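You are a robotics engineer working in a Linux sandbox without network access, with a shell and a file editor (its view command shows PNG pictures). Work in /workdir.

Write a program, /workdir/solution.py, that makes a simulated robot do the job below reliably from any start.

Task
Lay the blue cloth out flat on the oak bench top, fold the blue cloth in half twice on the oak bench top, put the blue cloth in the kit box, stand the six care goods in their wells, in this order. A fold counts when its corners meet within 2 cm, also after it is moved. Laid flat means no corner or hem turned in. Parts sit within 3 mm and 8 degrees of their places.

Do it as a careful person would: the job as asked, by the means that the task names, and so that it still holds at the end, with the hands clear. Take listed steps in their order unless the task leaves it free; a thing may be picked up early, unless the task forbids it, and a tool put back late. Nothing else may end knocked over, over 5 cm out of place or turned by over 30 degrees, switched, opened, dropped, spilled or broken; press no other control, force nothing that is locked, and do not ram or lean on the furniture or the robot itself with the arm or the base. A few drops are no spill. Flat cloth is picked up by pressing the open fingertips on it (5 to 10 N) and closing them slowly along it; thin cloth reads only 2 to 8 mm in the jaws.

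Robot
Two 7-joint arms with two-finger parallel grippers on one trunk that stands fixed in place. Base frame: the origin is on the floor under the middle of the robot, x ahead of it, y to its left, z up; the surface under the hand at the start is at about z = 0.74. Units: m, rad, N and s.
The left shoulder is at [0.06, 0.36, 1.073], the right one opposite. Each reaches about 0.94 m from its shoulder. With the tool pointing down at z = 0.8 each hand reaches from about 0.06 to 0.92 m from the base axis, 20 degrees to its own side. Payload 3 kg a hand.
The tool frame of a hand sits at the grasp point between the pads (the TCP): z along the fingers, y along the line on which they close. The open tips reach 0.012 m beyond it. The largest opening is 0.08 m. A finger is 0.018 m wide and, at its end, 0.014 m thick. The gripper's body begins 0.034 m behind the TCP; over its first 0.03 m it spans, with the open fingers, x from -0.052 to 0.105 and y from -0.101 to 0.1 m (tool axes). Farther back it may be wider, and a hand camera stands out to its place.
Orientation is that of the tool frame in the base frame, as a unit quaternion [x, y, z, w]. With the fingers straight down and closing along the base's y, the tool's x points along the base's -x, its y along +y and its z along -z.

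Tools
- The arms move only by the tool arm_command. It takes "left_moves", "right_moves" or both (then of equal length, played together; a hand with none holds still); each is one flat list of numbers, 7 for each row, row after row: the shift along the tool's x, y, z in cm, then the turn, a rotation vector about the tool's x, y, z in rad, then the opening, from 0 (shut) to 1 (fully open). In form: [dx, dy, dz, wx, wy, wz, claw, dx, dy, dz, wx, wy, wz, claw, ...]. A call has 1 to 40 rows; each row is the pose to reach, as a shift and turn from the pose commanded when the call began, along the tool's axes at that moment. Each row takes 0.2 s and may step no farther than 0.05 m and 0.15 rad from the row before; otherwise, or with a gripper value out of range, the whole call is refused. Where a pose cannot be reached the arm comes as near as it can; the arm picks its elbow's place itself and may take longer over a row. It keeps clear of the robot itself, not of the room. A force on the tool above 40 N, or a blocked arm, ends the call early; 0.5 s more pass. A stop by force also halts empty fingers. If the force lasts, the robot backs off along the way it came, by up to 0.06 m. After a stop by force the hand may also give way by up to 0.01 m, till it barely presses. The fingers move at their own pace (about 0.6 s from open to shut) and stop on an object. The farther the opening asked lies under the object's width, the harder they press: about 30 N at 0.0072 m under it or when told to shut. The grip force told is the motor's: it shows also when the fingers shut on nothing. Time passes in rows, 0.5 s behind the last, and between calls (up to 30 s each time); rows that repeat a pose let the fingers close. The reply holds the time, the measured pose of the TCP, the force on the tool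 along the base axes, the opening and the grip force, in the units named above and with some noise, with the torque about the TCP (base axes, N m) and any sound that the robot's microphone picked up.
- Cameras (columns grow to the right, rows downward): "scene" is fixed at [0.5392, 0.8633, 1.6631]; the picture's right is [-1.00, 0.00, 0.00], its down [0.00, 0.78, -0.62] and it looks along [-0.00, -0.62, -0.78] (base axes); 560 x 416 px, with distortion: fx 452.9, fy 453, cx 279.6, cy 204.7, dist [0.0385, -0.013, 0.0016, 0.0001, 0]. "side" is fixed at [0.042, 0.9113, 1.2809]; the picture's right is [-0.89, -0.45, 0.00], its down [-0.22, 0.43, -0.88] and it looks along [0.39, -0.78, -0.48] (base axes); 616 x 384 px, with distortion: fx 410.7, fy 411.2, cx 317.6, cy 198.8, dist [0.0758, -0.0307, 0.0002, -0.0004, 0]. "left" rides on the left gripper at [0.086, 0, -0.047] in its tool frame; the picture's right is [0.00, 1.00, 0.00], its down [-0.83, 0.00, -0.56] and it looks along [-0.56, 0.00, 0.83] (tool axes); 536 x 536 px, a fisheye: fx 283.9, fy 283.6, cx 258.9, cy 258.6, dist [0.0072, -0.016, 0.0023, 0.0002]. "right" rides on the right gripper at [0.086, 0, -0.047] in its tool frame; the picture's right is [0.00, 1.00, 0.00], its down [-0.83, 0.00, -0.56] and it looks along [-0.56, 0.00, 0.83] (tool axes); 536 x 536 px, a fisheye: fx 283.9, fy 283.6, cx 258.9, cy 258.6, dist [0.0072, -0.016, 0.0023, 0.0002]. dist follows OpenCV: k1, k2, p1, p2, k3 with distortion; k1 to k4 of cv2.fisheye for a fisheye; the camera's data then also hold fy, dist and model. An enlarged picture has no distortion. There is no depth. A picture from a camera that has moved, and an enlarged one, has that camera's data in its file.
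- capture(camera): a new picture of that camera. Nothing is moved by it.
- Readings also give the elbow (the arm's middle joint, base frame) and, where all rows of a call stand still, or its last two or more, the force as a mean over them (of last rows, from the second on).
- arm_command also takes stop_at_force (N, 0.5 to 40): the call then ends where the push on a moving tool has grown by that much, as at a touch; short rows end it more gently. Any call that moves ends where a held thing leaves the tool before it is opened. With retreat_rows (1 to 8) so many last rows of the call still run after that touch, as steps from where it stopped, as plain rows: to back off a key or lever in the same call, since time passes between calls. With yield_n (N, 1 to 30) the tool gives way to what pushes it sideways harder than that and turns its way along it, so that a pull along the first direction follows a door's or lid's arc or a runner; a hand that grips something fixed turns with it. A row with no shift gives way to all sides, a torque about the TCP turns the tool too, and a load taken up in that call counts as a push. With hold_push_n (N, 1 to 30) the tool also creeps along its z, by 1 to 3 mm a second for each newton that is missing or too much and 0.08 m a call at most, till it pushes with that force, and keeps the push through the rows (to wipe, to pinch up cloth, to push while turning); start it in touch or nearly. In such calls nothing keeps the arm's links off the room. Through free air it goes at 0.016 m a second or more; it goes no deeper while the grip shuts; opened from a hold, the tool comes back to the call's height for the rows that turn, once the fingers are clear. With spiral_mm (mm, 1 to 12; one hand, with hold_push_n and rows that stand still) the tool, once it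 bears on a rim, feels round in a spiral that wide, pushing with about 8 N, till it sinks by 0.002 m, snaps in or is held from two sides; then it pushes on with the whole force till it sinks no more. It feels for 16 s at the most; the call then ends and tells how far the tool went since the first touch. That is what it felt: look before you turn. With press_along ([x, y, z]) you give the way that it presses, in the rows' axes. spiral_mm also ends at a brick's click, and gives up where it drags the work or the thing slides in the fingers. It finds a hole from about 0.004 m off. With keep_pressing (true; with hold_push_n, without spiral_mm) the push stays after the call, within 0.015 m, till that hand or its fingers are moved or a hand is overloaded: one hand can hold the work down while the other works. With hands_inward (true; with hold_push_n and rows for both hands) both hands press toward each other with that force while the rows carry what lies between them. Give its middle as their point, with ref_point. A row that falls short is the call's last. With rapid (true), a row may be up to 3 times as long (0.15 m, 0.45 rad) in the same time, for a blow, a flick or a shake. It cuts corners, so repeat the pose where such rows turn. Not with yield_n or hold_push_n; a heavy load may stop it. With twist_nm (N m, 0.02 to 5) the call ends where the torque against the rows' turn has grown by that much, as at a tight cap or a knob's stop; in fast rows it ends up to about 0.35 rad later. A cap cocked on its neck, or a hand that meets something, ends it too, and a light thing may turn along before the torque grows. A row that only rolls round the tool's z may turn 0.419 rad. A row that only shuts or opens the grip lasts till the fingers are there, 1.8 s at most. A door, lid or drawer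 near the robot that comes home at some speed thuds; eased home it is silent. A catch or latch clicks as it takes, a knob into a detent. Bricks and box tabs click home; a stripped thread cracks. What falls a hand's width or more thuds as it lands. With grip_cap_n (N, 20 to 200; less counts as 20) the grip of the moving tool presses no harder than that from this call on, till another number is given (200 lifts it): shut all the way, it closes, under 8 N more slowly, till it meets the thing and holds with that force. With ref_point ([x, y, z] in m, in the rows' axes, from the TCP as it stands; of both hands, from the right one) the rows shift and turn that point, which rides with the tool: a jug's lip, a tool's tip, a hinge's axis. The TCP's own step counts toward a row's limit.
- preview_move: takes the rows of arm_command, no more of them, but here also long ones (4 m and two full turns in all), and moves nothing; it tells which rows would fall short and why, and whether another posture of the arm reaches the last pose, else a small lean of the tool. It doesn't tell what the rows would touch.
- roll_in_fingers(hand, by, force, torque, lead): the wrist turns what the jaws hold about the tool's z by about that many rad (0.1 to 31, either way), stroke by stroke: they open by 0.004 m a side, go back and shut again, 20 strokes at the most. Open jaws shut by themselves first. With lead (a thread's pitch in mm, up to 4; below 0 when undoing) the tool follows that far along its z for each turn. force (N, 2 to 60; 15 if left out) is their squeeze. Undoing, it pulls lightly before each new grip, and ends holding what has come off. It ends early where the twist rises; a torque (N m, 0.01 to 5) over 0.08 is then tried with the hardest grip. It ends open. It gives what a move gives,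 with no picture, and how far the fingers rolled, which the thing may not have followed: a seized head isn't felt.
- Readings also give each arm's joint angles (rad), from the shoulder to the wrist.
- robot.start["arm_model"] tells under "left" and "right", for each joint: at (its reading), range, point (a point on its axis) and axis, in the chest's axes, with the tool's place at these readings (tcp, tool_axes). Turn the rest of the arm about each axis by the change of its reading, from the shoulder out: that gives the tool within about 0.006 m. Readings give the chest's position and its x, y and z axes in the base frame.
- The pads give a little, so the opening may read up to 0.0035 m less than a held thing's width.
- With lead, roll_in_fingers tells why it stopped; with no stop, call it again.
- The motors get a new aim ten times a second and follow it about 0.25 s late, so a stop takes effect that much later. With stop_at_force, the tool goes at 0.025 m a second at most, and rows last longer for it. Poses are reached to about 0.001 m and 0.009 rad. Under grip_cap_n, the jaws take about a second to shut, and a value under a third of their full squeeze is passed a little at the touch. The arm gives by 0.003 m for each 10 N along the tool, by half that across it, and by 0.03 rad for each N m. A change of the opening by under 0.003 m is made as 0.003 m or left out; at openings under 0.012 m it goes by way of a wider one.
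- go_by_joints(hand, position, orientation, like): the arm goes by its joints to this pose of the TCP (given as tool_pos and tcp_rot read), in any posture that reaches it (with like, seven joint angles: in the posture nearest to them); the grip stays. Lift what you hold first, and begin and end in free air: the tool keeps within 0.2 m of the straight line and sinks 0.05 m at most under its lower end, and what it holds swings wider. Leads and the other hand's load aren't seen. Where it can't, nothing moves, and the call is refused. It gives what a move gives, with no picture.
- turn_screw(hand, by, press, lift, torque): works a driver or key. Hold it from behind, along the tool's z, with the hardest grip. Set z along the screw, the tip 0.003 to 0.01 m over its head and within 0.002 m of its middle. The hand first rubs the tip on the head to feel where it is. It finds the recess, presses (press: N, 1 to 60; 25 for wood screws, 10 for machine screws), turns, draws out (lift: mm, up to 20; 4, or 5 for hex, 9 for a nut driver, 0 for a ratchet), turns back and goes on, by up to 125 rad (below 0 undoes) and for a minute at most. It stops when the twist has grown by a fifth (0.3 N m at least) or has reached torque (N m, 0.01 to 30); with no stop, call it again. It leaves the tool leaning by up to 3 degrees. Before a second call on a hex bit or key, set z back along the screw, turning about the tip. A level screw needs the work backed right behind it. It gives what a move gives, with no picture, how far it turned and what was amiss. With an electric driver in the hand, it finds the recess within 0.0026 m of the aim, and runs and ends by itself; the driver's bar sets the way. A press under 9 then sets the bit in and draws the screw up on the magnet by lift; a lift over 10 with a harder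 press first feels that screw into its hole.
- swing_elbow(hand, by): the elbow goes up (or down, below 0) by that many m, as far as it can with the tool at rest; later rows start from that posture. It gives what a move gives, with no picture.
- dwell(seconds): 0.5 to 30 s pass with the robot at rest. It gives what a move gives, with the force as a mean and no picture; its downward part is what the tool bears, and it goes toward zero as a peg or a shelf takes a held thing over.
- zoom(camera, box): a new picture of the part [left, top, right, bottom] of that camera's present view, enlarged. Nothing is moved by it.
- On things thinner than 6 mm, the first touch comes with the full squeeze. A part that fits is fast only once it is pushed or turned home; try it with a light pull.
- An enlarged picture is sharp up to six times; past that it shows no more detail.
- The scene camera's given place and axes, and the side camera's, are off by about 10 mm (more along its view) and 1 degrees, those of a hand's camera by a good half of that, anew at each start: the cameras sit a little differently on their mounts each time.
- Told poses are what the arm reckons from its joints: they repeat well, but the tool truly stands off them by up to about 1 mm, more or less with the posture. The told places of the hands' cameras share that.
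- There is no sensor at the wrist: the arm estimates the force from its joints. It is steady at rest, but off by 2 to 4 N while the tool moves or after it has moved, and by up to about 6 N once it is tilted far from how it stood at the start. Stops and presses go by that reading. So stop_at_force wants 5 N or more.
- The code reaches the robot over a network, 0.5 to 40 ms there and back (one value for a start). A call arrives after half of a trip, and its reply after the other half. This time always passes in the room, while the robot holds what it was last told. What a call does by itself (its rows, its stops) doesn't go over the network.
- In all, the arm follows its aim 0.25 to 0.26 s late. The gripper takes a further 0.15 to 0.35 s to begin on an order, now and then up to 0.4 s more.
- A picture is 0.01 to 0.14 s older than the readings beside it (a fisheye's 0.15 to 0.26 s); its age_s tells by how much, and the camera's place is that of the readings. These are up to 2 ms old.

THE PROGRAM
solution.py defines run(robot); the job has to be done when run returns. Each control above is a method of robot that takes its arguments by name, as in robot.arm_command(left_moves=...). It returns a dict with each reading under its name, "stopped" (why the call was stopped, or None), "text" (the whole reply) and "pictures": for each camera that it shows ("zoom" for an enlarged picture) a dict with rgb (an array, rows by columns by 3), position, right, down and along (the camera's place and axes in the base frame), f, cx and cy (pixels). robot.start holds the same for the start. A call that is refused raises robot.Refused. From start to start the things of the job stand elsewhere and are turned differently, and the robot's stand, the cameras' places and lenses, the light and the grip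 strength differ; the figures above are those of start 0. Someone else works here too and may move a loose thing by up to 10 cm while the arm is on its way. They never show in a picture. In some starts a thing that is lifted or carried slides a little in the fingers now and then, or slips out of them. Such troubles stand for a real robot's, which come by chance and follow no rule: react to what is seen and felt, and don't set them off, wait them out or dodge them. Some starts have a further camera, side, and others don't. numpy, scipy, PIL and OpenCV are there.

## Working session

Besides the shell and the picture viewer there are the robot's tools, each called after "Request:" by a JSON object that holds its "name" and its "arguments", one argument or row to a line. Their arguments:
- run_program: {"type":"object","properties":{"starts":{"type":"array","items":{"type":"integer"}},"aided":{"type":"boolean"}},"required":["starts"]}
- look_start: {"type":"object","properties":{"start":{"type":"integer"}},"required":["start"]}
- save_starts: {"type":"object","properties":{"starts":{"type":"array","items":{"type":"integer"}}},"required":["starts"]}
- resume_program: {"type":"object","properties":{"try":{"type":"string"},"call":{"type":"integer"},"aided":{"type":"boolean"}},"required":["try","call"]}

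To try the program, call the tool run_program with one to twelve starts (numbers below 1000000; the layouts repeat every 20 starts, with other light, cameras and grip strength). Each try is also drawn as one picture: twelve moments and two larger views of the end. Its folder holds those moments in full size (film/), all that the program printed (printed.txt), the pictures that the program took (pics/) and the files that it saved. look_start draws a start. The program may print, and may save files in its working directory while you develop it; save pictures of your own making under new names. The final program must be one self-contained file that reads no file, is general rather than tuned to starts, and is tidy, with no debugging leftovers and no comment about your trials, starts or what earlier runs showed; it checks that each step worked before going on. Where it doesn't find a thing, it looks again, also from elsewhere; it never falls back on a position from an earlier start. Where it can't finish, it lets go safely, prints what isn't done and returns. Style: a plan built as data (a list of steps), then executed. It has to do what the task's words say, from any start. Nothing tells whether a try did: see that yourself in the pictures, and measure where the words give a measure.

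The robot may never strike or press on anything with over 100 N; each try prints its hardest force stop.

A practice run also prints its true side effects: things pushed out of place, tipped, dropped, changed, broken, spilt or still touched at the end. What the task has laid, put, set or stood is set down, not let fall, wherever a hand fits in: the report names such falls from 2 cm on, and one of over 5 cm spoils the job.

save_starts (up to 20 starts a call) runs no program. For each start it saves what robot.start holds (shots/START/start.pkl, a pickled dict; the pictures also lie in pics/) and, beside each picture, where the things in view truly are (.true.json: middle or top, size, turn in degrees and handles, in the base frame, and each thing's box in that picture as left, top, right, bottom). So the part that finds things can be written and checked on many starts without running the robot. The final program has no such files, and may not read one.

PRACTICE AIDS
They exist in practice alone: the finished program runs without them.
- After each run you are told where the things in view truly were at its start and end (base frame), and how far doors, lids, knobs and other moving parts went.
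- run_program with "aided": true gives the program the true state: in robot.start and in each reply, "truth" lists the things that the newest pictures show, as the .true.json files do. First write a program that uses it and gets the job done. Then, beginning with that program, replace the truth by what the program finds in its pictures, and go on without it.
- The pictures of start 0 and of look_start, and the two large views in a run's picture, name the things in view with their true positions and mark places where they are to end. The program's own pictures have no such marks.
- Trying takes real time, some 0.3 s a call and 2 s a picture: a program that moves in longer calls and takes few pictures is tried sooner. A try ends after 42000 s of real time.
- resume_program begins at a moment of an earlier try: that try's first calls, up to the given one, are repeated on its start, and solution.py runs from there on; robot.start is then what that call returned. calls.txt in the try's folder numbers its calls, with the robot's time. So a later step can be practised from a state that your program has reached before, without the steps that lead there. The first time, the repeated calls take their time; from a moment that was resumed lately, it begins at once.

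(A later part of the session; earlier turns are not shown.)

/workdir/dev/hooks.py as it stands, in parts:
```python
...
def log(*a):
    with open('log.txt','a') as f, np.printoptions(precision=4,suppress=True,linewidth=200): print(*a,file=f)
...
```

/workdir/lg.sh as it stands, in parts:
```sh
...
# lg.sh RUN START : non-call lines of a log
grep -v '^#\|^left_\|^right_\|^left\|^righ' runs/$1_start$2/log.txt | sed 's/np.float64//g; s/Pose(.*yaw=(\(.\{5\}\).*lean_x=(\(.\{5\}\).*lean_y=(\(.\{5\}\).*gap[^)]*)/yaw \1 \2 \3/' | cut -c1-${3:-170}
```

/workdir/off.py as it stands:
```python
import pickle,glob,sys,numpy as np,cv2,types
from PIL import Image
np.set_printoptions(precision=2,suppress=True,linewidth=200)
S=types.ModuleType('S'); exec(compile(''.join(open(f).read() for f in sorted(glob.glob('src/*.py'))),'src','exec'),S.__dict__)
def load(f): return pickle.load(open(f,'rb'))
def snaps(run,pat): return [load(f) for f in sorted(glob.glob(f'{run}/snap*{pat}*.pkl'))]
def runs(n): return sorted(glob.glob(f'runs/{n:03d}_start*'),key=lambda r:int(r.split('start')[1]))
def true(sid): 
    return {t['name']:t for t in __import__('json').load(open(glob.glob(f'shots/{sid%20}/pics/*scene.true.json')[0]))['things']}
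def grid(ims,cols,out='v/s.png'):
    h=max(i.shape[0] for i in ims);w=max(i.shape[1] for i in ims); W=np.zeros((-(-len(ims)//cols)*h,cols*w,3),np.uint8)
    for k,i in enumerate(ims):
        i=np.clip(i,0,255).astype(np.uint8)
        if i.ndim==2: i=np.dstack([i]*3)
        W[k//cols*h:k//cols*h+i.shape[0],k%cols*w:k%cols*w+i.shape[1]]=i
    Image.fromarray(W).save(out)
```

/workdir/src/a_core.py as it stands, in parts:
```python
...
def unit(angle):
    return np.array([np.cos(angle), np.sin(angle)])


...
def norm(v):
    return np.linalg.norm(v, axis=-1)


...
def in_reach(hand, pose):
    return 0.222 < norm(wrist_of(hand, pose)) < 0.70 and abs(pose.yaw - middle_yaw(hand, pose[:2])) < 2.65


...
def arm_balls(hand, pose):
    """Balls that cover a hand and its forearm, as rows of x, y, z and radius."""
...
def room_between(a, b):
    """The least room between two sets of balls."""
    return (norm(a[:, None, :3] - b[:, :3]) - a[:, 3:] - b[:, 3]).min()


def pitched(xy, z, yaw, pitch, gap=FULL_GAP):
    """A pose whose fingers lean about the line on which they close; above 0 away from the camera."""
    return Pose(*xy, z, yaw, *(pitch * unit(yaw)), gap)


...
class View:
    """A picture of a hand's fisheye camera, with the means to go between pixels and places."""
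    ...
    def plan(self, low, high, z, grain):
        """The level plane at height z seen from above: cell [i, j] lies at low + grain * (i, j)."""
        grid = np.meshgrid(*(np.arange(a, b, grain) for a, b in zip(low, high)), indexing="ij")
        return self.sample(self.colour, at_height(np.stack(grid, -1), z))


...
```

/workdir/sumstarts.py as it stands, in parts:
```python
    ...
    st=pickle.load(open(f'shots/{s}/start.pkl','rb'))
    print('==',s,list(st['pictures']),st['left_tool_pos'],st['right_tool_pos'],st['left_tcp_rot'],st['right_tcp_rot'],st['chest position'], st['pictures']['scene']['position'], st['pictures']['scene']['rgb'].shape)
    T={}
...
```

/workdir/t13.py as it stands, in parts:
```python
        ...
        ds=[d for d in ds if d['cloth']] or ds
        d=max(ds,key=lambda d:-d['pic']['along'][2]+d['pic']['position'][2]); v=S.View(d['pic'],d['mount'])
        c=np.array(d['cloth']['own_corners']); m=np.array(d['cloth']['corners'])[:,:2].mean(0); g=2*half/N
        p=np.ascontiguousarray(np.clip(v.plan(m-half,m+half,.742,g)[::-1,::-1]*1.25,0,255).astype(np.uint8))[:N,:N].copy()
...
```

View /workdir/v/s.png

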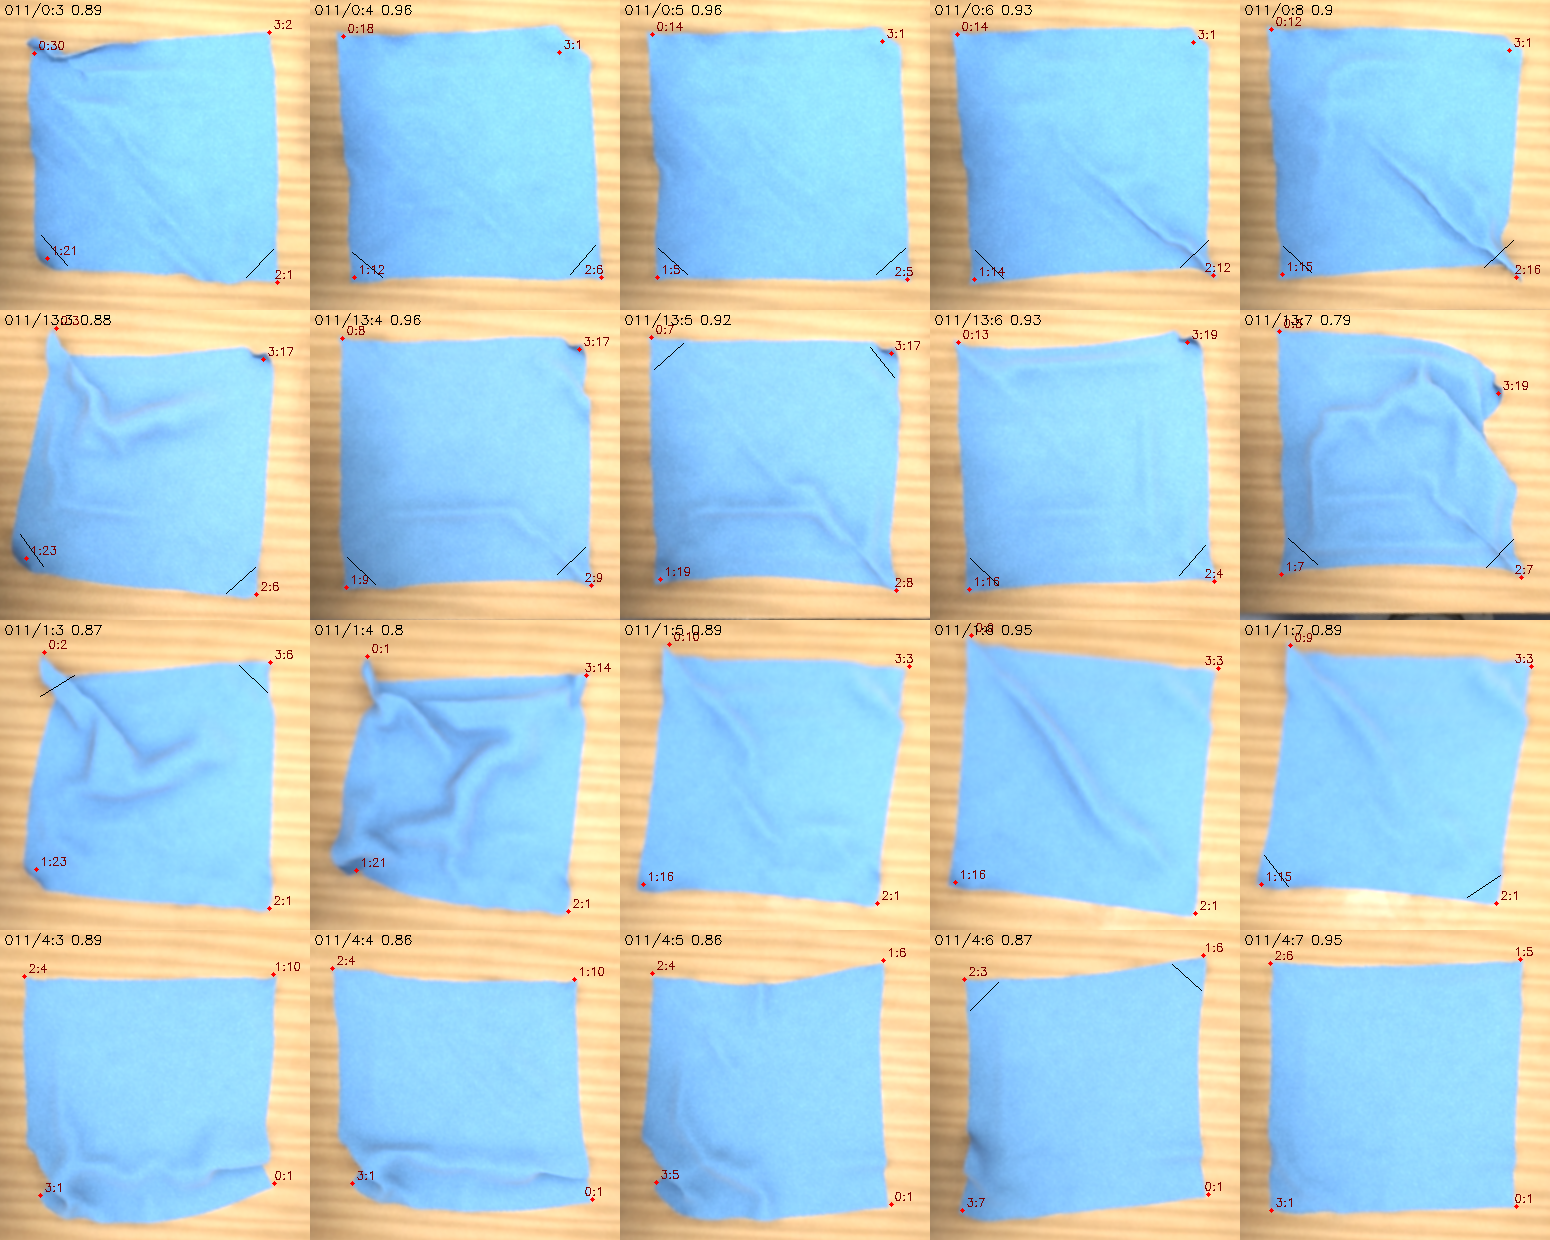

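```bash
cd /workdir && python3 - <<'EOF'
from off import *
ims=[]
for r in (2,4,5,16):
    run=f'runs/011_start{r}'
    for pat in ('_f2_scene','_f2_right','see_f2_right','_box_scene','_box_right','see_box_right'):
        fs=[f for f in sorted(glob.glob(f'{run}/snap*{pat}.pkl')) if pat.startswith('see') or 'see' not in f]
        d=load(fs[-1]); im=np.asarray(d['pic']['rgb']); 
        if 'scene' in pat:
            p=d['pic']; t=np.array(d['st']['right_tool_pos'])-[0,0,.06]-p['position']; u=p['cx']+p['f']*(t@p['right'])/(t@p['along']); v=p['cy']+p['f']*(t@p['down'])/(t@p['along'])
            x0,y0=int(u-55),int(v-55); im=im[y0:y0+110,x0:x0+110]
        elif pat.startswith('see'):
            v=S.View(d['pic'],d['mount']); c=np.array(d['cloth']['own_corners']); m=np.array(d['cloth']['centre'][:2])
            im=np.ascontiguousarray(np.clip(v.plan(m-.13,m+.13,.746,.001)[::-1,::-1]*1.1,0,255).astype(np.uint8))
            for j,q in enumerate(c): u=(int(260-(q[1]-m[1]+.13)*1000),int(260-(q[0]-m[0]+.13)*1000)); cv2.circle(im,u,2,(255,0,0),-1); cv2.putText(im,f'{j}',(u[0]+3,u[1]-3),0,.4,(120,0,0),1)
        else: im=im[150:500,90:440]
        ims.append(cv2.resize(im,(260,260),interpolation=cv2.INTER_CUBIC))
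grid(ims,6)
EOF
grep -A9 "aim pink" runs/011_start3/log.txt | head -12 | cut -c1-230; grep -B6 -m1 "fell short" runs/011_start3/log.txt | cut -c1-330
```

```text
aim pink polish jar aslant [-0.5  -1.75] hue [2. 2.] true [-0.7969 -2.504 ] [0.8256 0.     0.    ] free 0.049000000000000044 score 0.5361131429672241
#24  n=4  real=75 clk=33.4 R=[0.5171, 0.0554, 0.8064, 0.8271, 0.0018, 0.0008] F=[-1.5, 1.1, -1.4] o=0.0539 g=0.1
#25 snap15 right aside ([[0.463, 0.354, 0.749], [0.539, 0.319, 0.743], [0.6, 0.264, 0.757], [0.611, 0.438, 0.741]], 0.25, 0.796)
#26  n=4  real=79 clk=34.8 R=[0.5172, 0.0555, 0.7807, 0.8271, 0.0, 0.0] F=[0.3, 0.6, -0.5] o=0.0539 g=0.0
#27  n=1  real=83 clk=36.4 R=[0.5172, 0.0555, 0.7808, 0.8271, 0.0, 0.0] F=[0.3, 0.6, -0.5] o=0.0365 g=26.3
#28  n=4  real=88 clk=37.8 R=[0.517, 0.0551, 0.8995, 0.8271, 0.0037, 0.0016] F=[1.0, 0.7, -1.8] o=0.0191 g=0.0 STOP stopped in row 4 (right hand): the held thing left the tool; the commanded pose is now the measured one
TROUBLE stopped on the way: stopped in row 4 (right hand): the held thing left the tool; the commanded pose is now the measured one
#29  n=1  real=89 clk=38.5 R=[0.517, 0.0552, 0.8997, 0.8271, 0.0037, 0.0016] F=[0.3, 0.8, -1.3] o=0.0 g=20.0
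#30  n=4  real=91 clk=39.9 R=[0.5162, 0.0551, 0.9003, 0.8271, -0.0045, 0.0002] F=[0.3, 1.9, -2.2] o=0.0543 g=0.1
#31 snap16 right aside ([[0.463, 0.354, 0.749], [0.539, 0.319, 0.743], [0.6, 0.264, 0.757], [0.611, 0.438, 0.741]], 0.25, 0.796)
--
aim pink polish jar aslant [-3.  -1.5] hue [1.75 1.5 ] true [ 1.1265 -3.2813] [0.8761 0.     0.    ] free 0.07500000000000007 score 0.2732578217983246
stretched 0.217 [-0.7 -1.4  1.2] [-1.9  3.9 -1.3] [0.0022, 0.002]
#74  n=13  real=782 clk=140.2 L=[0.4157, 0.2267, 0.7576, -0.8178, 0.2019, -0.221] F=[0.4, -1.5, 0.3] o=0.0022 g=27.2 R=[0.417, 0.0106, 0.7584, 0.7922, 0.0018, 0.0008] F=[1.2, 2.9, -2.1] o=0.002 g=26.8
#75  n=11 {'hold_push_n': 5} real=807 clk=142.9 L=[0.4022, 0.2409, 0.7554, -0.8151, 0.2065, -0.2203] F=[1.0, -1.4, 6.4] o=0.0442 g=0.0 R=[0.4015, -0.0049, 0.7537, 0.7904, 0.0029, 0.0034] F=[1.7, 2.4, 3.1] o=0.0438 g=0.0
#76  n=2  real=814 clk=144.5 L=[0.4024, 0.2417, 0.8336, -0.8108, 0.1595, -0.2082] F=[-0.5, 0.5, -0.5] o=0.0442 g=0.0 R=[0.4013, -0.0046, 0.8319, 0.7904, -0.0018, -0.0008] F=[-0.3, 1.6, -3.4] o=0.0438 g=0.0
#77  n=11  real=819 clk=147.1 L=[0.4143, 0.324, 0.9202, -1.0109, 0.1203, -0.1467] F=[-0.7, 0.2, 0.0] o=0.0801 g=0.1 R=[0.449, 0.0718, 0.9529, 1.087, 0.059, -0.0977] F=[-0.1, 0.2, -2.3] o=0.0799 g=0.2
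TEXT left hand out of reach, approached as far as the arm can: row 5 (row 5: joint 5, 6 at its end (1 is at the shoulder); short by 0.038 m and 0.087 rad)
TROUBLE the left hand fell short
```

View /workdir/v/s.png

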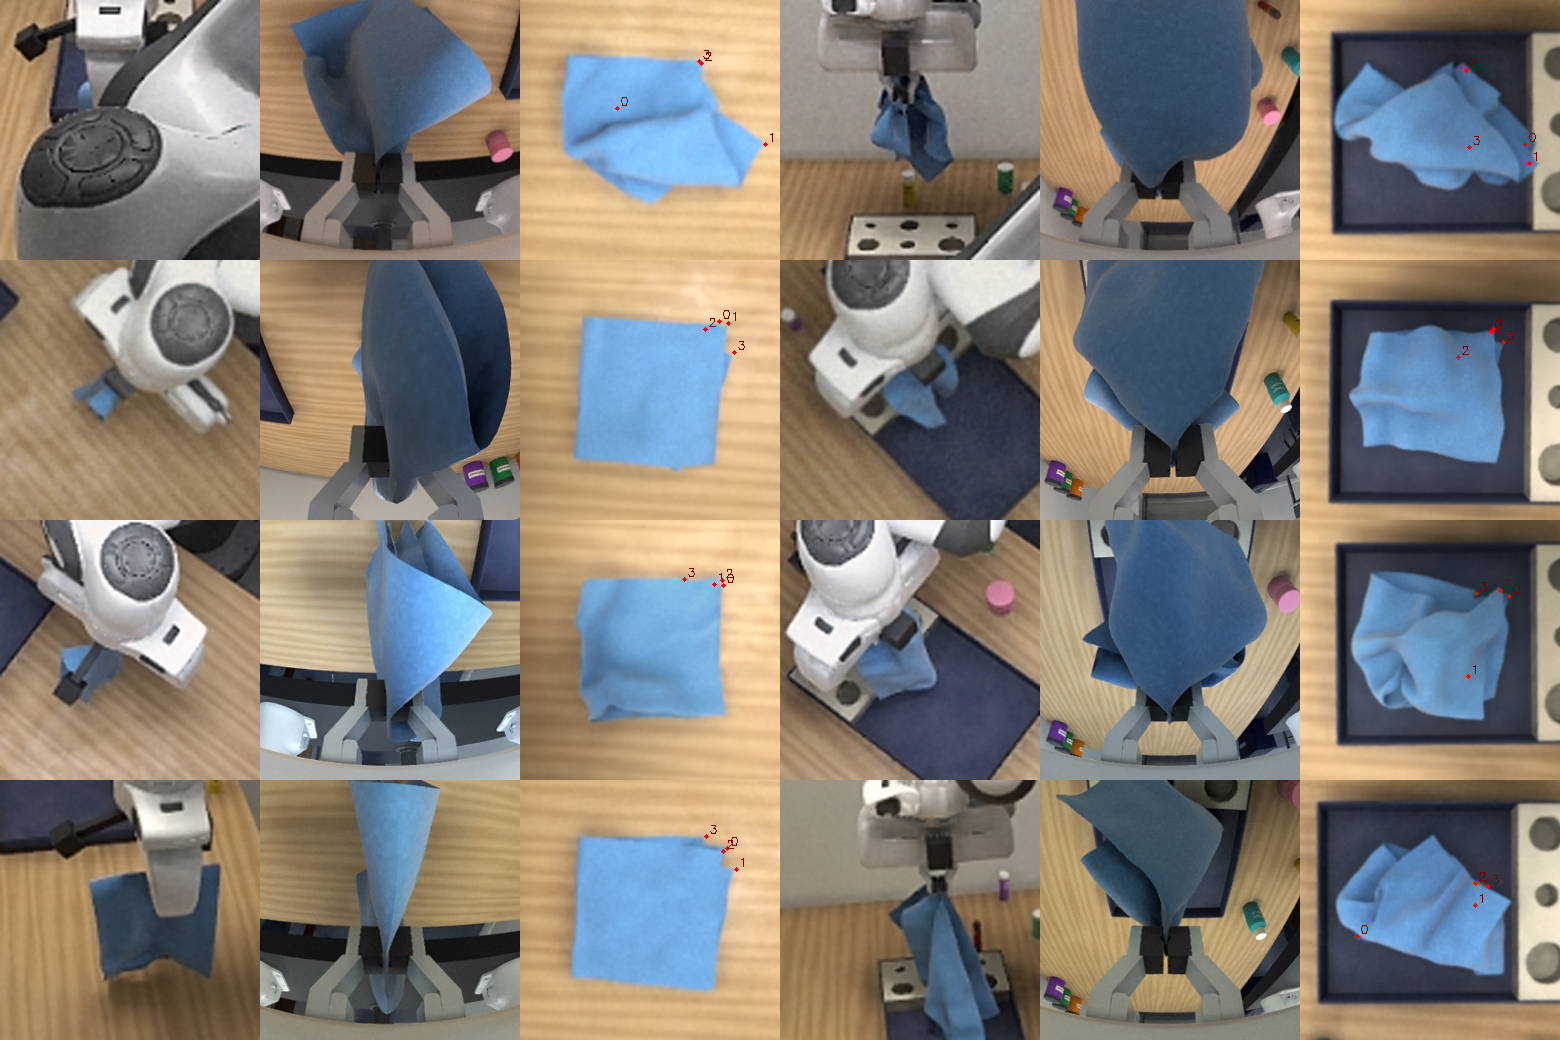

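```bash
cd /workdir && python3 - <<'EOF'
from off import *
import re
for r in ['008_start13','008_start16','011_start1','011_start2','011_start4','011_start5','011_start16']:
    fs=sorted(glob.glob(f'runs/{r}/snap*_see*.pkl')); i=[k for k,f in enumerate(fs) if 'see_f1' in f][0]
    c0=np.array([load(f) for f in fs[i-2:i] if load(f)['cloth']][0]['cloth']['own_corners']); c1=np.array(load(fs[i])['cloth']['own_corners'])
    L=open(f'runs/{r}/log.txt').read().split('\n'); j=[k for k,l in enumerate(L) if ' f1 ' in l and 'snap' in l][0]
    pl=[l for l in L[:j] if "hold_push_n': 7" in l][-1]; P=[np.array(eval(m))[:2] for m in re.findall(r'[LR]=(\[[^\]]*\])',pl)]
    out=[]
    for side,p in zip((1,-1),P):
        idx=np.argsort(-side*c0[:,1])[:2]; far,near=idx[np.argsort(-c0[idx,0])]
        u=c0[far,:2]-c0[near,:2]; u/=S.norm(u)
        out.append(f"pinch off {(p-(c0[far,:2]+c0[near,:2])/2)@u*1000:5.1f} top-bottom {((c1[far]-c1[near])*1000).round()}")
    print(r,' | '.join(out))
for wx in (.53,.63):
  for turn in (0,.5,.785,1.0,1.2,1.57,-.785,-1.2):
    o=[]
    for d,p in ((.105,.3),(.11,.3),(.11,.2),(.115,.3)):
        u=S.unit(np.pi/2+turn); c=np.array([wx,.08])
        l=S.pitched(c+u*d/2,.758,-np.pi/2+turn,p,.06); rr=S.pitched(c-u*d/2,.758,np.pi/2+turn,p,.06)
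        o.append((round(S.room_between(S.arm_balls('left',l),S.arm_balls('right',rr)),3),int(S.in_reach('left',l)),int(S.in_reach('right',rr))))
    print(wx,turn,str(o).replace('np.float64',''))
EOF
grep -n "see3\|see4" runs/011_start{2,13,0}/log.txt | cut -c1-70; grep -h "^edges" runs/011_start{2,13,0}/log.txt
```

```text
008_start13 pinch off   0.7 top-bottom [5. 9. 0.] | pinch off   1.9 top-bottom [12.  1.  9.]
008_start16 pinch off  -0.0 top-bottom [4. 3. 6.] | pinch off   2.4 top-bottom [6. 7. 0.]
011_start1 pinch off  -2.4 top-bottom [7. 8. 8.] | pinch off   5.5 top-bottom [-14.  13.   3.]
011_start2 pinch off  -2.1 top-bottom [ 4. -1.  0.] | pinch off   2.7 top-bottom [4. 6. 0.]
011_start4 pinch off  -0.3 top-bottom [11. -3.  5.] | pinch off  -5.1 top-bottom [ 4. -3.  3.]
011_start5 pinch off   2.9 top-bottom [11. -4.  0.] | pinch off   2.8 top-bottom [ 5. -3.  5.]
011_start16 pinch off   1.4 top-bottom [4. 1. 0.] | pinch off   3.6 top-bottom [4. 6. 2.]
0.53 0 [((0.03), 1, 1), ((0.035), 1, 1), ((0.023), 1, 1), ((0.04), 1, 1)]
0.53 0.5 [((0.03), 1, 1), ((0.035), 1, 1), ((0.023), 1, 1), ((0.04), 1, 1)]
0.53 0.785 [((0.03), 1, 1), ((0.035), 1, 1), ((0.023), 1, 1), ((0.04), 1, 1)]
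0.53 1.0 [((0.03), 1, 1), ((0.035), 1, 1), ((0.023), 1, 1), ((0.04), 1, 1)]
0.53 1.2 [((0.03), 1, 1), ((0.035), 1, 1), ((0.023), 1, 1), ((0.04), 1, 1)]
0.53 1.57 [((0.025), 1, 1), ((0.027), 1, 1), ((-0.003), 1, 1), ((0.03), 1, 1)]
0.53 -0.785 [((0.03), 1, 1), ((0.035), 1, 1), ((0.023), 1, 1), ((0.04), 1, 1)]
0.53 -1.2 [((0.03), 1, 1), ((0.035), 1, 1), ((0.015), 1, 1), ((0.04), 1, 1)]
0.63 0 [((0.03), 1, 1), ((0.035), 1, 1), ((0.023), 1, 1), ((0.04), 1, 1)]
0.63 0.5 [((0.03), 1, 1), ((0.035), 1, 1), ((0.023), 1, 1), ((0.04), 1, 1)]
0.63 0.785 [((0.03), 1, 1), ((0.035), 1, 1), ((0.023), 1, 1), ((0.04), 1, 1)]
0.63 1.0 [((0.03), 1, 1), ((0.035), 1, 1), ((0.023), 1, 1), ((0.04), 1, 1)]
0.63 1.2 [((0.03), 1, 0), ((0.035), 1, 0), ((0.023), 1, 1), ((0.04), 1, 0)]
0.63 1.57 [((0.002), 1, 0), ((0.004), 1, 0), ((-0.016), 1, 0), ((0.007), 1, 0)]
0.63 -0.785 [((0.03), 1, 1), ((0.035), 1, 1), ((0.023), 1, 1), ((0.04), 1, 1)]
0.63 -1.2 [((0.03), 1, 1), ((0.035), 1, 1), ((0.006), 1, 1), ((0.04), 1, 1)]
runs/011_start2/log.txt:76:#65 snap24 right see3 ([[0.396, 0.202, 0.74
runs/011_start2/log.txt:77:#66 snap25 left see3 ([[0.396, 0.202, 0.741
runs/011_start13/log.txt:94:#70 snap23 right see3 ([[0.795, 0.186, 0.7
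runs/011_start13/log.txt:95:#71 snap24 left see3 ([[0.795, 0.186, 0.74
runs/011_start13/log.txt:111:#82 snap25 right see4 ([[0.761, 0.236, 0.
runs/011_start13/log.txt:112:#83 snap26 left see4 ([[0.761, 0.236, 0.7
runs/011_start0/log.txt:115:#89 snap29 right see3 ([[0.645, 0.212, 0.7
runs/011_start0/log.txt:116:#90 snap30 left see3 ([[0.645, 0.212, 0.77
runs/011_start0/log.txt:132:#101 snap31 right see4 ([[0.655, 0.229, 0.
runs/011_start0/log.txt:133:#102 snap32 left see4 ([[0.655, 0.229, 0.7
edges [ 0.2407  0.9377 -0.6888  0.5091] bay [ 0.5042 -0.2702] work [0.5275 0.08  ]
edges [ 0.4395  1.1376 -0.6392  0.5594] bay [ 0.7037 -0.2185] work [0.627 0.08 ]
edges [ 0.3392  1.0411 -0.6405  0.5617] bay [ 0.6042 -0.2178] work [0.5275 0.08  ]
```

```bash
cd /workdir && ls && wc -l src/*.py dev/*.py && cat build.sh && cat src/a_core.py
```

```text
build.sh
cam.py
dev
kin.py
lg.sh
mounts6.pkl
off.py
pics
runs
sh2.py
sheet.py
shots
solution.py
src
start0
sumstarts.py
t1.py
t10.py
t11.py
t12.py
t13.py
t2.py
t3.py
t4.py
t5.py
t6.py
t7.py
t8.py
t9.py
v
  328 src/a_core.py
   63 src/b_bench.py
  119 src/c_find.py
   79 src/d_shape.py
  138 src/e_room.py
  164 src/f_goods.py
  262 src/g_cloth.py
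   19 dev/e1.py
   16 dev/e2.py
   64 dev/e3.py
   42 dev/e4.py
   18 dev/e5.py
   22 dev/e6.py
   43 dev/e7.py
   25 dev/e8.py
   68 dev/e9.py
   19 dev/goods_test.py
   40 dev/hooks.py
  120 dev/lib.py
 1649 total
#!/bin/sh
cd /workdir; cat src/[a-y]*.py dev/hooks.py dev/$1.py > solution.py; python3 -c "import solution"
"""Spread a cloth, fold it twice, put it in the kit box and stand six care goods in their wells."""
from collections import namedtuple
from itertools import combinations, permutations, product

import cv2
import numpy as np
from scipy.optimize import least_squares
from scipy.spatial.transform import Rotation

HANDS = ("left", "right")
SHOULDER = {"left": np.array([0.06, 0.36, 1.073]), "right": np.array([0.06, -0.36, 1.073])}
SIDE = {"left": 1, "right": -1}
BENCH_Z = 0.74
TIP = 0.012                     # the fingertips reach this far beyond the TCP
FULL_GAP = 0.08
CLEAR_Z = 0.90                  # a TCP this high passes over everything on the bench
CAMERA_ON_TOOL = np.array([0.086, 0.0, -0.047])

# yaw: the way the hand's camera faces; lean: the way the fingers point (rad); gap: jaw opening
Pose = namedtuple("Pose", "x y z yaw lean_x lean_y gap", defaults=(0.0, 0.0, 0.0, FULL_GAP))


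class Trouble(Exception):
    """A motion or a step did not come out as planned."""


# ---------------------------------------------------------------- geometry

def unit(angle):
    return np.array([np.cos(angle), np.sin(angle)])


def heading(v):
    return float(np.arctan2(v[1], v[0]))


def norm(v):
    return np.linalg.norm(v, axis=-1)


def wrap(angle, centre=0.0, period=2 * np.pi):
    return (angle - centre + period / 2) % period - period / 2 + centre


def turned(v, angle):
    return np.asarray(v) @ np.array([unit(angle), unit(angle + np.pi / 2)])


def at_height(xy, z):
    xy = np.asarray(xy, float)
    return np.concatenate([xy, np.broadcast_to(z, xy.shape[:-1])[..., None]], -1)


def xy_of(pose):
    return np.array(pose[:2])


def shifted(pose, by, dz=0.0):
    return pose._replace(x=pose.x + by[0], y=pose.y + by[1], z=pose.z + dz)


def rotation_of(pose):
    return (Rotation.from_rotvec([pose.lean_y, -pose.lean_x, 0])
            * Rotation.from_euler("z", pose.yaw) * Rotation.from_quat([0, 1, 0, 0]))


def middle_yaw(hand, xy):
    """The yaw at which the last joint is in the middle of its range."""
    return heading(np.asarray(xy) - SHOULDER[hand][:2]) - SIDE[hand] * np.pi / 4


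def wrist_of(hand, pose):
    """From the shoulder to the wrist, with the elbow up."""
    along = rotation_of(pose).apply([0, 0, 1])
    flange = np.array(pose[:3]) - 0.21 * along - SHOULDER[hand]
    outward = at_height(unit(heading(flange)), 0.0)
    outward -= along * (outward @ along)
    return flange - 0.088 * outward / norm(outward)


def in_reach(hand, pose):
    return 0.222 < norm(wrist_of(hand, pose)) < 0.70 and abs(pose.yaw - middle_yaw(hand, pose[:2])) < 2.65


def within_reach(hand, pose):
    """The pose, leant towards or away from the shoulder as little as it takes to reach it."""
    outward = unit(heading(xy_of(pose) - SHOULDER[hand][:2]))
    for lean in sorted(np.arange(-0.7, 0.9, 0.05), key=abs):
        leant = pose._replace(lean_x=pose.lean_x + lean * outward[0], lean_y=pose.lean_y + lean * outward[1])
        if 0.235 < norm(wrist_of(hand, leant)) < 0.69:
            return leant
    return pose


def arm_balls(hand, pose):
    """Balls that cover a hand and its forearm, as rows of x, y, z and radius."""
    on_tool = np.array([(0, y, -0.065, 0.04) for y in np.linspace(-0.07, 0.07, 5)]
                       + [(x, 0, -0.055, 0.027) for x in (-0.028, 0.05, 0.085)]
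                       + [(0, 0, z, 0.055) for z in (-0.13, -0.17, -0.21, -0.25)])
    wrist = wrist_of(hand, pose)
    sag = np.sqrt(max(0.365 ** 2 - norm(wrist / 2) ** 2, 0.0))
    forearm = SHOULDER[hand] + np.linspace(wrist, 0.45 * wrist + [0, 0, sag], 8)
    return np.vstack([np.c_[rotation_of(pose).apply(on_tool[:, :3]) + pose[:3], on_tool[:, 3]],
                      at_height(forearm, 0.075)])


def room_between(a, b):
    """The least room between two sets of balls."""
    return (norm(a[:, None, :3] - b[:, :3]) - a[:, 3:] - b[:, 3]).min()


def pitched(xy, z, yaw, pitch, gap=FULL_GAP):
    """A pose whose fingers lean about the line on which they close; above 0 away from the camera."""
    return Pose(*xy, z, yaw, *(pitch * unit(yaw)), gap)


def pitch_of(pose):
    return float(unit(pose.yaw) @ pose[4:6])


def hand_points(pose):
    """Points over the underside of a hand: fingers, body and camera."""
    fingers = [(x, side * (pose.gap / 2 + t * thick), z) for x in (-0.009, 0.009) for side in (-1, 1)
               for t in (0, 0.5, 1) for z, thick in ((TIP, 0.014), (-0.008, 0.014), (-0.022, 0.026))]
    body = list(product(np.linspace(-0.033, 0.033, 5), np.linspace(-0.103, 0.103, 14), [-0.034]))
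    stalks = list(product([-0.052, 0.066, 0.085, 0.105], [-0.025, 0, 0.025], [-0.034]))
    wrist = [(*(0.06 * unit(a)), -0.12) for a in np.arange(8) * np.pi / 4]
    return rotation_of(pose).apply(fingers + body + stalks + wrist) + pose[:3]


def clearance(pose, posts, walls):
    """The least room between a hand and the walls or upright posts (rows of x, y, radius, top)."""
    points = hand_points(pose)
    room = np.maximum(norm(points[:, None, :2] - posts[:, :2]) - posts[:, 2], points[:, 2:] - posts[:, 3])
    return min(room.min(initial=1.0), walls[0] - points[:, 0].max(), points[:, 1].min() - walls[1],
               points[:, 2].min(where=np.arange(len(points)) >= 36, initial=1.0) - BENCH_Z)


def view_pose(xy, yaw, height, lean=0.3):
    """The pose that puts the hand's camera at this height over xy, looking nearly straight down."""
    pose = pitched((0, 0), 0, yaw, -lean)
    x, y, z = at_height(xy, BENCH_Z + height) - rotation_of(pose).apply(CAMERA_ON_TOOL)
    return pose._replace(x=x, y=y, z=z)


# ---------------------------------------------------------------- cameras

OAK = np.array([190.0, 155.0, 110.0])


def balanced(rgb):
    """The picture, smoothed a little and scaled so that the bench top has its usual colour."""
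    image = cv2.GaussianBlur(np.asarray(rgb, np.float32), (0, 0), 0.7)
    r, g, b = np.moveaxis(image, -1, 0)
    oak = (r > 50) & (r > g) & (g > 1.08 * b) & (r > 1.25 * b)
    gain = OAK / np.median(image[oak], axis=0) if oak.sum() > 500 else 1.0
    return (image * gain).astype(np.float32)


def warmth(colour):
    """About 0.26 on oak, near 0 on grey things, below 0 on blue ones."""
    return (colour[..., 0] - colour[..., 2]) / (colour[..., 0] + colour[..., 2] + 10)


def largest_blob(mask):
    _, labels, stats, _ = cv2.connectedComponentsWithStats(mask.astype(np.uint8))
    return labels == 1 + np.argmax(stats[1:, cv2.CC_STAT_AREA]) if len(stats) > 1 else labels > 0


def outlines(mask, low, grain):
    """The outer outlines of a plan's mask, as places, with their areas."""
    found = cv2.findContours(mask.astype(np.uint8), cv2.RETR_EXTERNAL, cv2.CHAIN_APPROX_NONE)[0]
    return [(c[:, 0, ::-1] * grain + low, cv2.contourArea(c) * grain ** 2) for c in found]


class View:
    """A picture of a hand's fisheye camera, with the means to go between pixels and places."""

    def __init__(self, picture, mount=np.zeros(6)):
        self.picture = picture
        self.colour = balanced(picture["rgb"])
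        self.focal = np.array([picture["f"], picture.get("fy", picture["f"])])
        self.centre = np.array([picture["cx"], picture["cy"]])
        self.lens = np.r_[picture["dist"][::-1], 1.0]
        self.remount(mount)

    def remount(self, mount):
        """Corrects the told camera place by a shift and a turn, both in the camera's axes."""
        told = np.array([self.picture[k] for k in ("right", "down", "along")], float).T
        self.origin = np.array(self.picture["position"], float) + told @ mount[:3]
        self.axes = told @ Rotation.from_rotvec(mount[3:]).as_matrix()

    def pixels(self, points):
        d = (np.asarray(points, float) - self.origin) @ self.axes
        r = np.maximum(norm(d[..., :2]), 1e-9)
        angle = np.minimum(np.arctan2(r, d[..., 2]), 1.5)
        bent = angle * np.polyval(self.lens, angle ** 2)
        return self.centre + self.focal * d[..., :2] * (bent / r)[..., None]

    def rays(self, pixels):
        d = (np.asarray(pixels, float) - self.centre) / self.focal
        bent = np.maximum(norm(d), 1e-9)
        angle = bent
        for _ in range(5):
            angle = bent / np.polyval(self.lens, angle ** 2)
        return at_height(d * (np.sin(angle) / bent)[..., None], np.cos(angle)) @ self.axes.T

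    def places(self, pixels, z):
        """Where the rays of these pixels meet the level plane at height z."""
        rays = self.rays(pixels)
        return self.origin[:2] + rays[..., :2] * (z - self.origin[2]) / np.minimum(rays[..., 2:], -1e-3)

    def sample(self, image, points):
        """The values of an image-sized array at a two-dimensional array of points."""
        uv = self.pixels(points).astype(np.float32)
        return cv2.remap(image, uv[..., 0], uv[..., 1], cv2.INTER_LINEAR)

    def plan(self, low, high, z, grain):
        """The level plane at height z seen from above: cell [i, j] lies at low + grain * (i, j)."""
        grid = np.meshgrid(*(np.arange(a, b, grain) for a, b in zip(low, high)), indexing="ij")
        return self.sample(self.colour, at_height(np.stack(grid, -1), z))


# ---------------------------------------------------------------- arms

class Arms:
    """Moves the hands through poses given in the base frame and keeps the latest readings."""

    def __init__(self, robot):
        self.robot = robot
        self.readings = dict(robot.start)
        self.asked_gap = {h: FULL_GAP if self.gap(h) > FULL_GAP / 2 else 0.0 for h in HANDS}
        self.mount = {h: np.zeros(6) for h in HANDS}
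        self.walls = (np.inf, -np.inf)          # x of the wall ahead, y of the wall on the right

    def call(self, control, **arguments):
        try:
            reply = getattr(self.robot, control)(**arguments)
        except self.robot.Refused as refusal:
            raise Trouble(f"{control} was refused: {refusal}")
        self.readings.update(reply)
        return reply

    def gap(self, hand):
        return float(self.readings[hand + "_opening"])

    def force(self, hand):
        return np.array(self.readings[hand + "_force"], float)

    def pose(self, hand):
        position = self.readings[hand + "_tool_pos"]
        rotation = Rotation.from_quat(self.readings[hand + "_tcp_rot"])
        along = rotation.apply([0, 0, 1])
        lean = unit(heading(along)) * np.arctan2(norm(along[:2]), -along[2])
        upright = Rotation.from_rotvec([-lean[1], lean[0], 0]) * rotation
        yaw = wrap(heading(upright.apply([-1, 0, 0])), middle_yaw(hand, position[:2]))
        return Pose(*position, yaw, *lean, self.asked_gap[hand])

    def look(self, hand):
        return View(self.call("capture", camera=hand)["pictures"][hand], self.mount[hand])

    def rows(self, hand, poses):
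        now = self.pose(hand)
        back = rotation_of(now).inv()
        return [round(float(v), 5) for p in poses
                for v in (*back.apply(np.subtract(p[:3], now[:3])) * 100,
                          *(back * rotation_of(p)).as_rotvec(), np.clip(p.gap / FULL_GAP, 0, 1))]

    def move(self, ways, step=0.045, lead=0, rest=0, **options):
        """Takes each hand through its list of poses, together. Returns why it stopped, or None."""
        last = {h: self.pose(h) for h in ways}
        paths = {h: [last[h]] * lead for h in ways}
        for i in range(max(map(len, ways.values()))):
            goal = {h: way[min(i, len(way) - 1)] for h, way in ways.items()}
            change = {h: np.subtract(goal[h], last[h]) for h in ways}
            count = int(np.ceil(max(max(norm(c[:3]) / step, norm(c[3:6]) / 0.13) for c in change.values())))
            if count == 0 and (i == 0 or any(c[6] for c in change.values())):
                count = 1
            for h in ways:
                paths[h] += [Pose(*(last[h] + change[h] * (k + 1) / count))._replace(gap=goal[h].gap)
                             for k in range(count)]
            last = goal
        paths = {h: path + path[-1:] * rest for h, path in paths.items()}
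        for i in range(0, max(map(len, paths.values())), 40):
            part = {h: path[i:i + 40] for h, path in paths.items()}
            reply = self.call("arm_command", **{h + "_moves": self.rows(h, part[h]) for h in ways}, **options)
            self.asked_gap.update({h: part[h][-1].gap for h in ways})
            if reply["stopped"]:
                return reply["stopped"]
        return None

    def go(self, ways, **options):
        """Like move, but the hands have to arrive."""
        stopped = self.move(ways, **options)
        if stopped:
            raise Trouble(f"stopped on the way: {stopped}")
        for hand, way in ways.items():
            miss = np.subtract(self.pose(hand), way[-1])
            if norm(miss[:3]) > 0.015 or norm(miss[3:6]) > 0.15:
                raise Trouble(f"the {hand} hand fell short")

    def route(self, hand, goal):
        """Up, off the walls, round the shoulder rather than past it, and down to the goal."""
        def inside(pose):
            return pose._replace(x=min(pose.x, self.walls[0] - 0.14), y=max(pose.y, self.walls[1] + 0.14))

        start, end = (p._replace(z=max(p.z, CLEAR_Z)) for p in (self.pose(hand), goal))
        half = Pose(*np.add(inside(start), inside(end)) / 2)._replace(gap=goal.gap)
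        out = [xy_of(p) - SHOULDER[hand][:2] for p in (half, start, end)]
        detour = max(0.0, min(0.36, (norm(out[1]) + norm(out[2])) / 2) - norm(out[0]))
        return [start, inside(start), shifted(half, unit(heading(out[0])) * detour), inside(end), end, goal]

    def travel(self, goals, **options):
        self.go({h: self.route(h, goal) for h, goal in goals.items()}, **options)

    def part_hands(self):
        """Moves the hands up and away from each other, as far as they will go."""
        across = unit(heading(xy_of(self.pose("left")) - xy_of(self.pose("right")))) + [0, 1]
        for hand in HANDS * 2:
            self.move({hand: [shifted(self.pose(hand), 0.02 * SIDE[hand] * across, 0.03)]})

    def set_gap(self, hands, gap, **options):
        self.move({h: [self.pose(h)._replace(gap=gap)] for h in hands}, **options)


def parked(hand):
    return Pose(0.42, 0.40 * SIDE[hand], 1.05)
```

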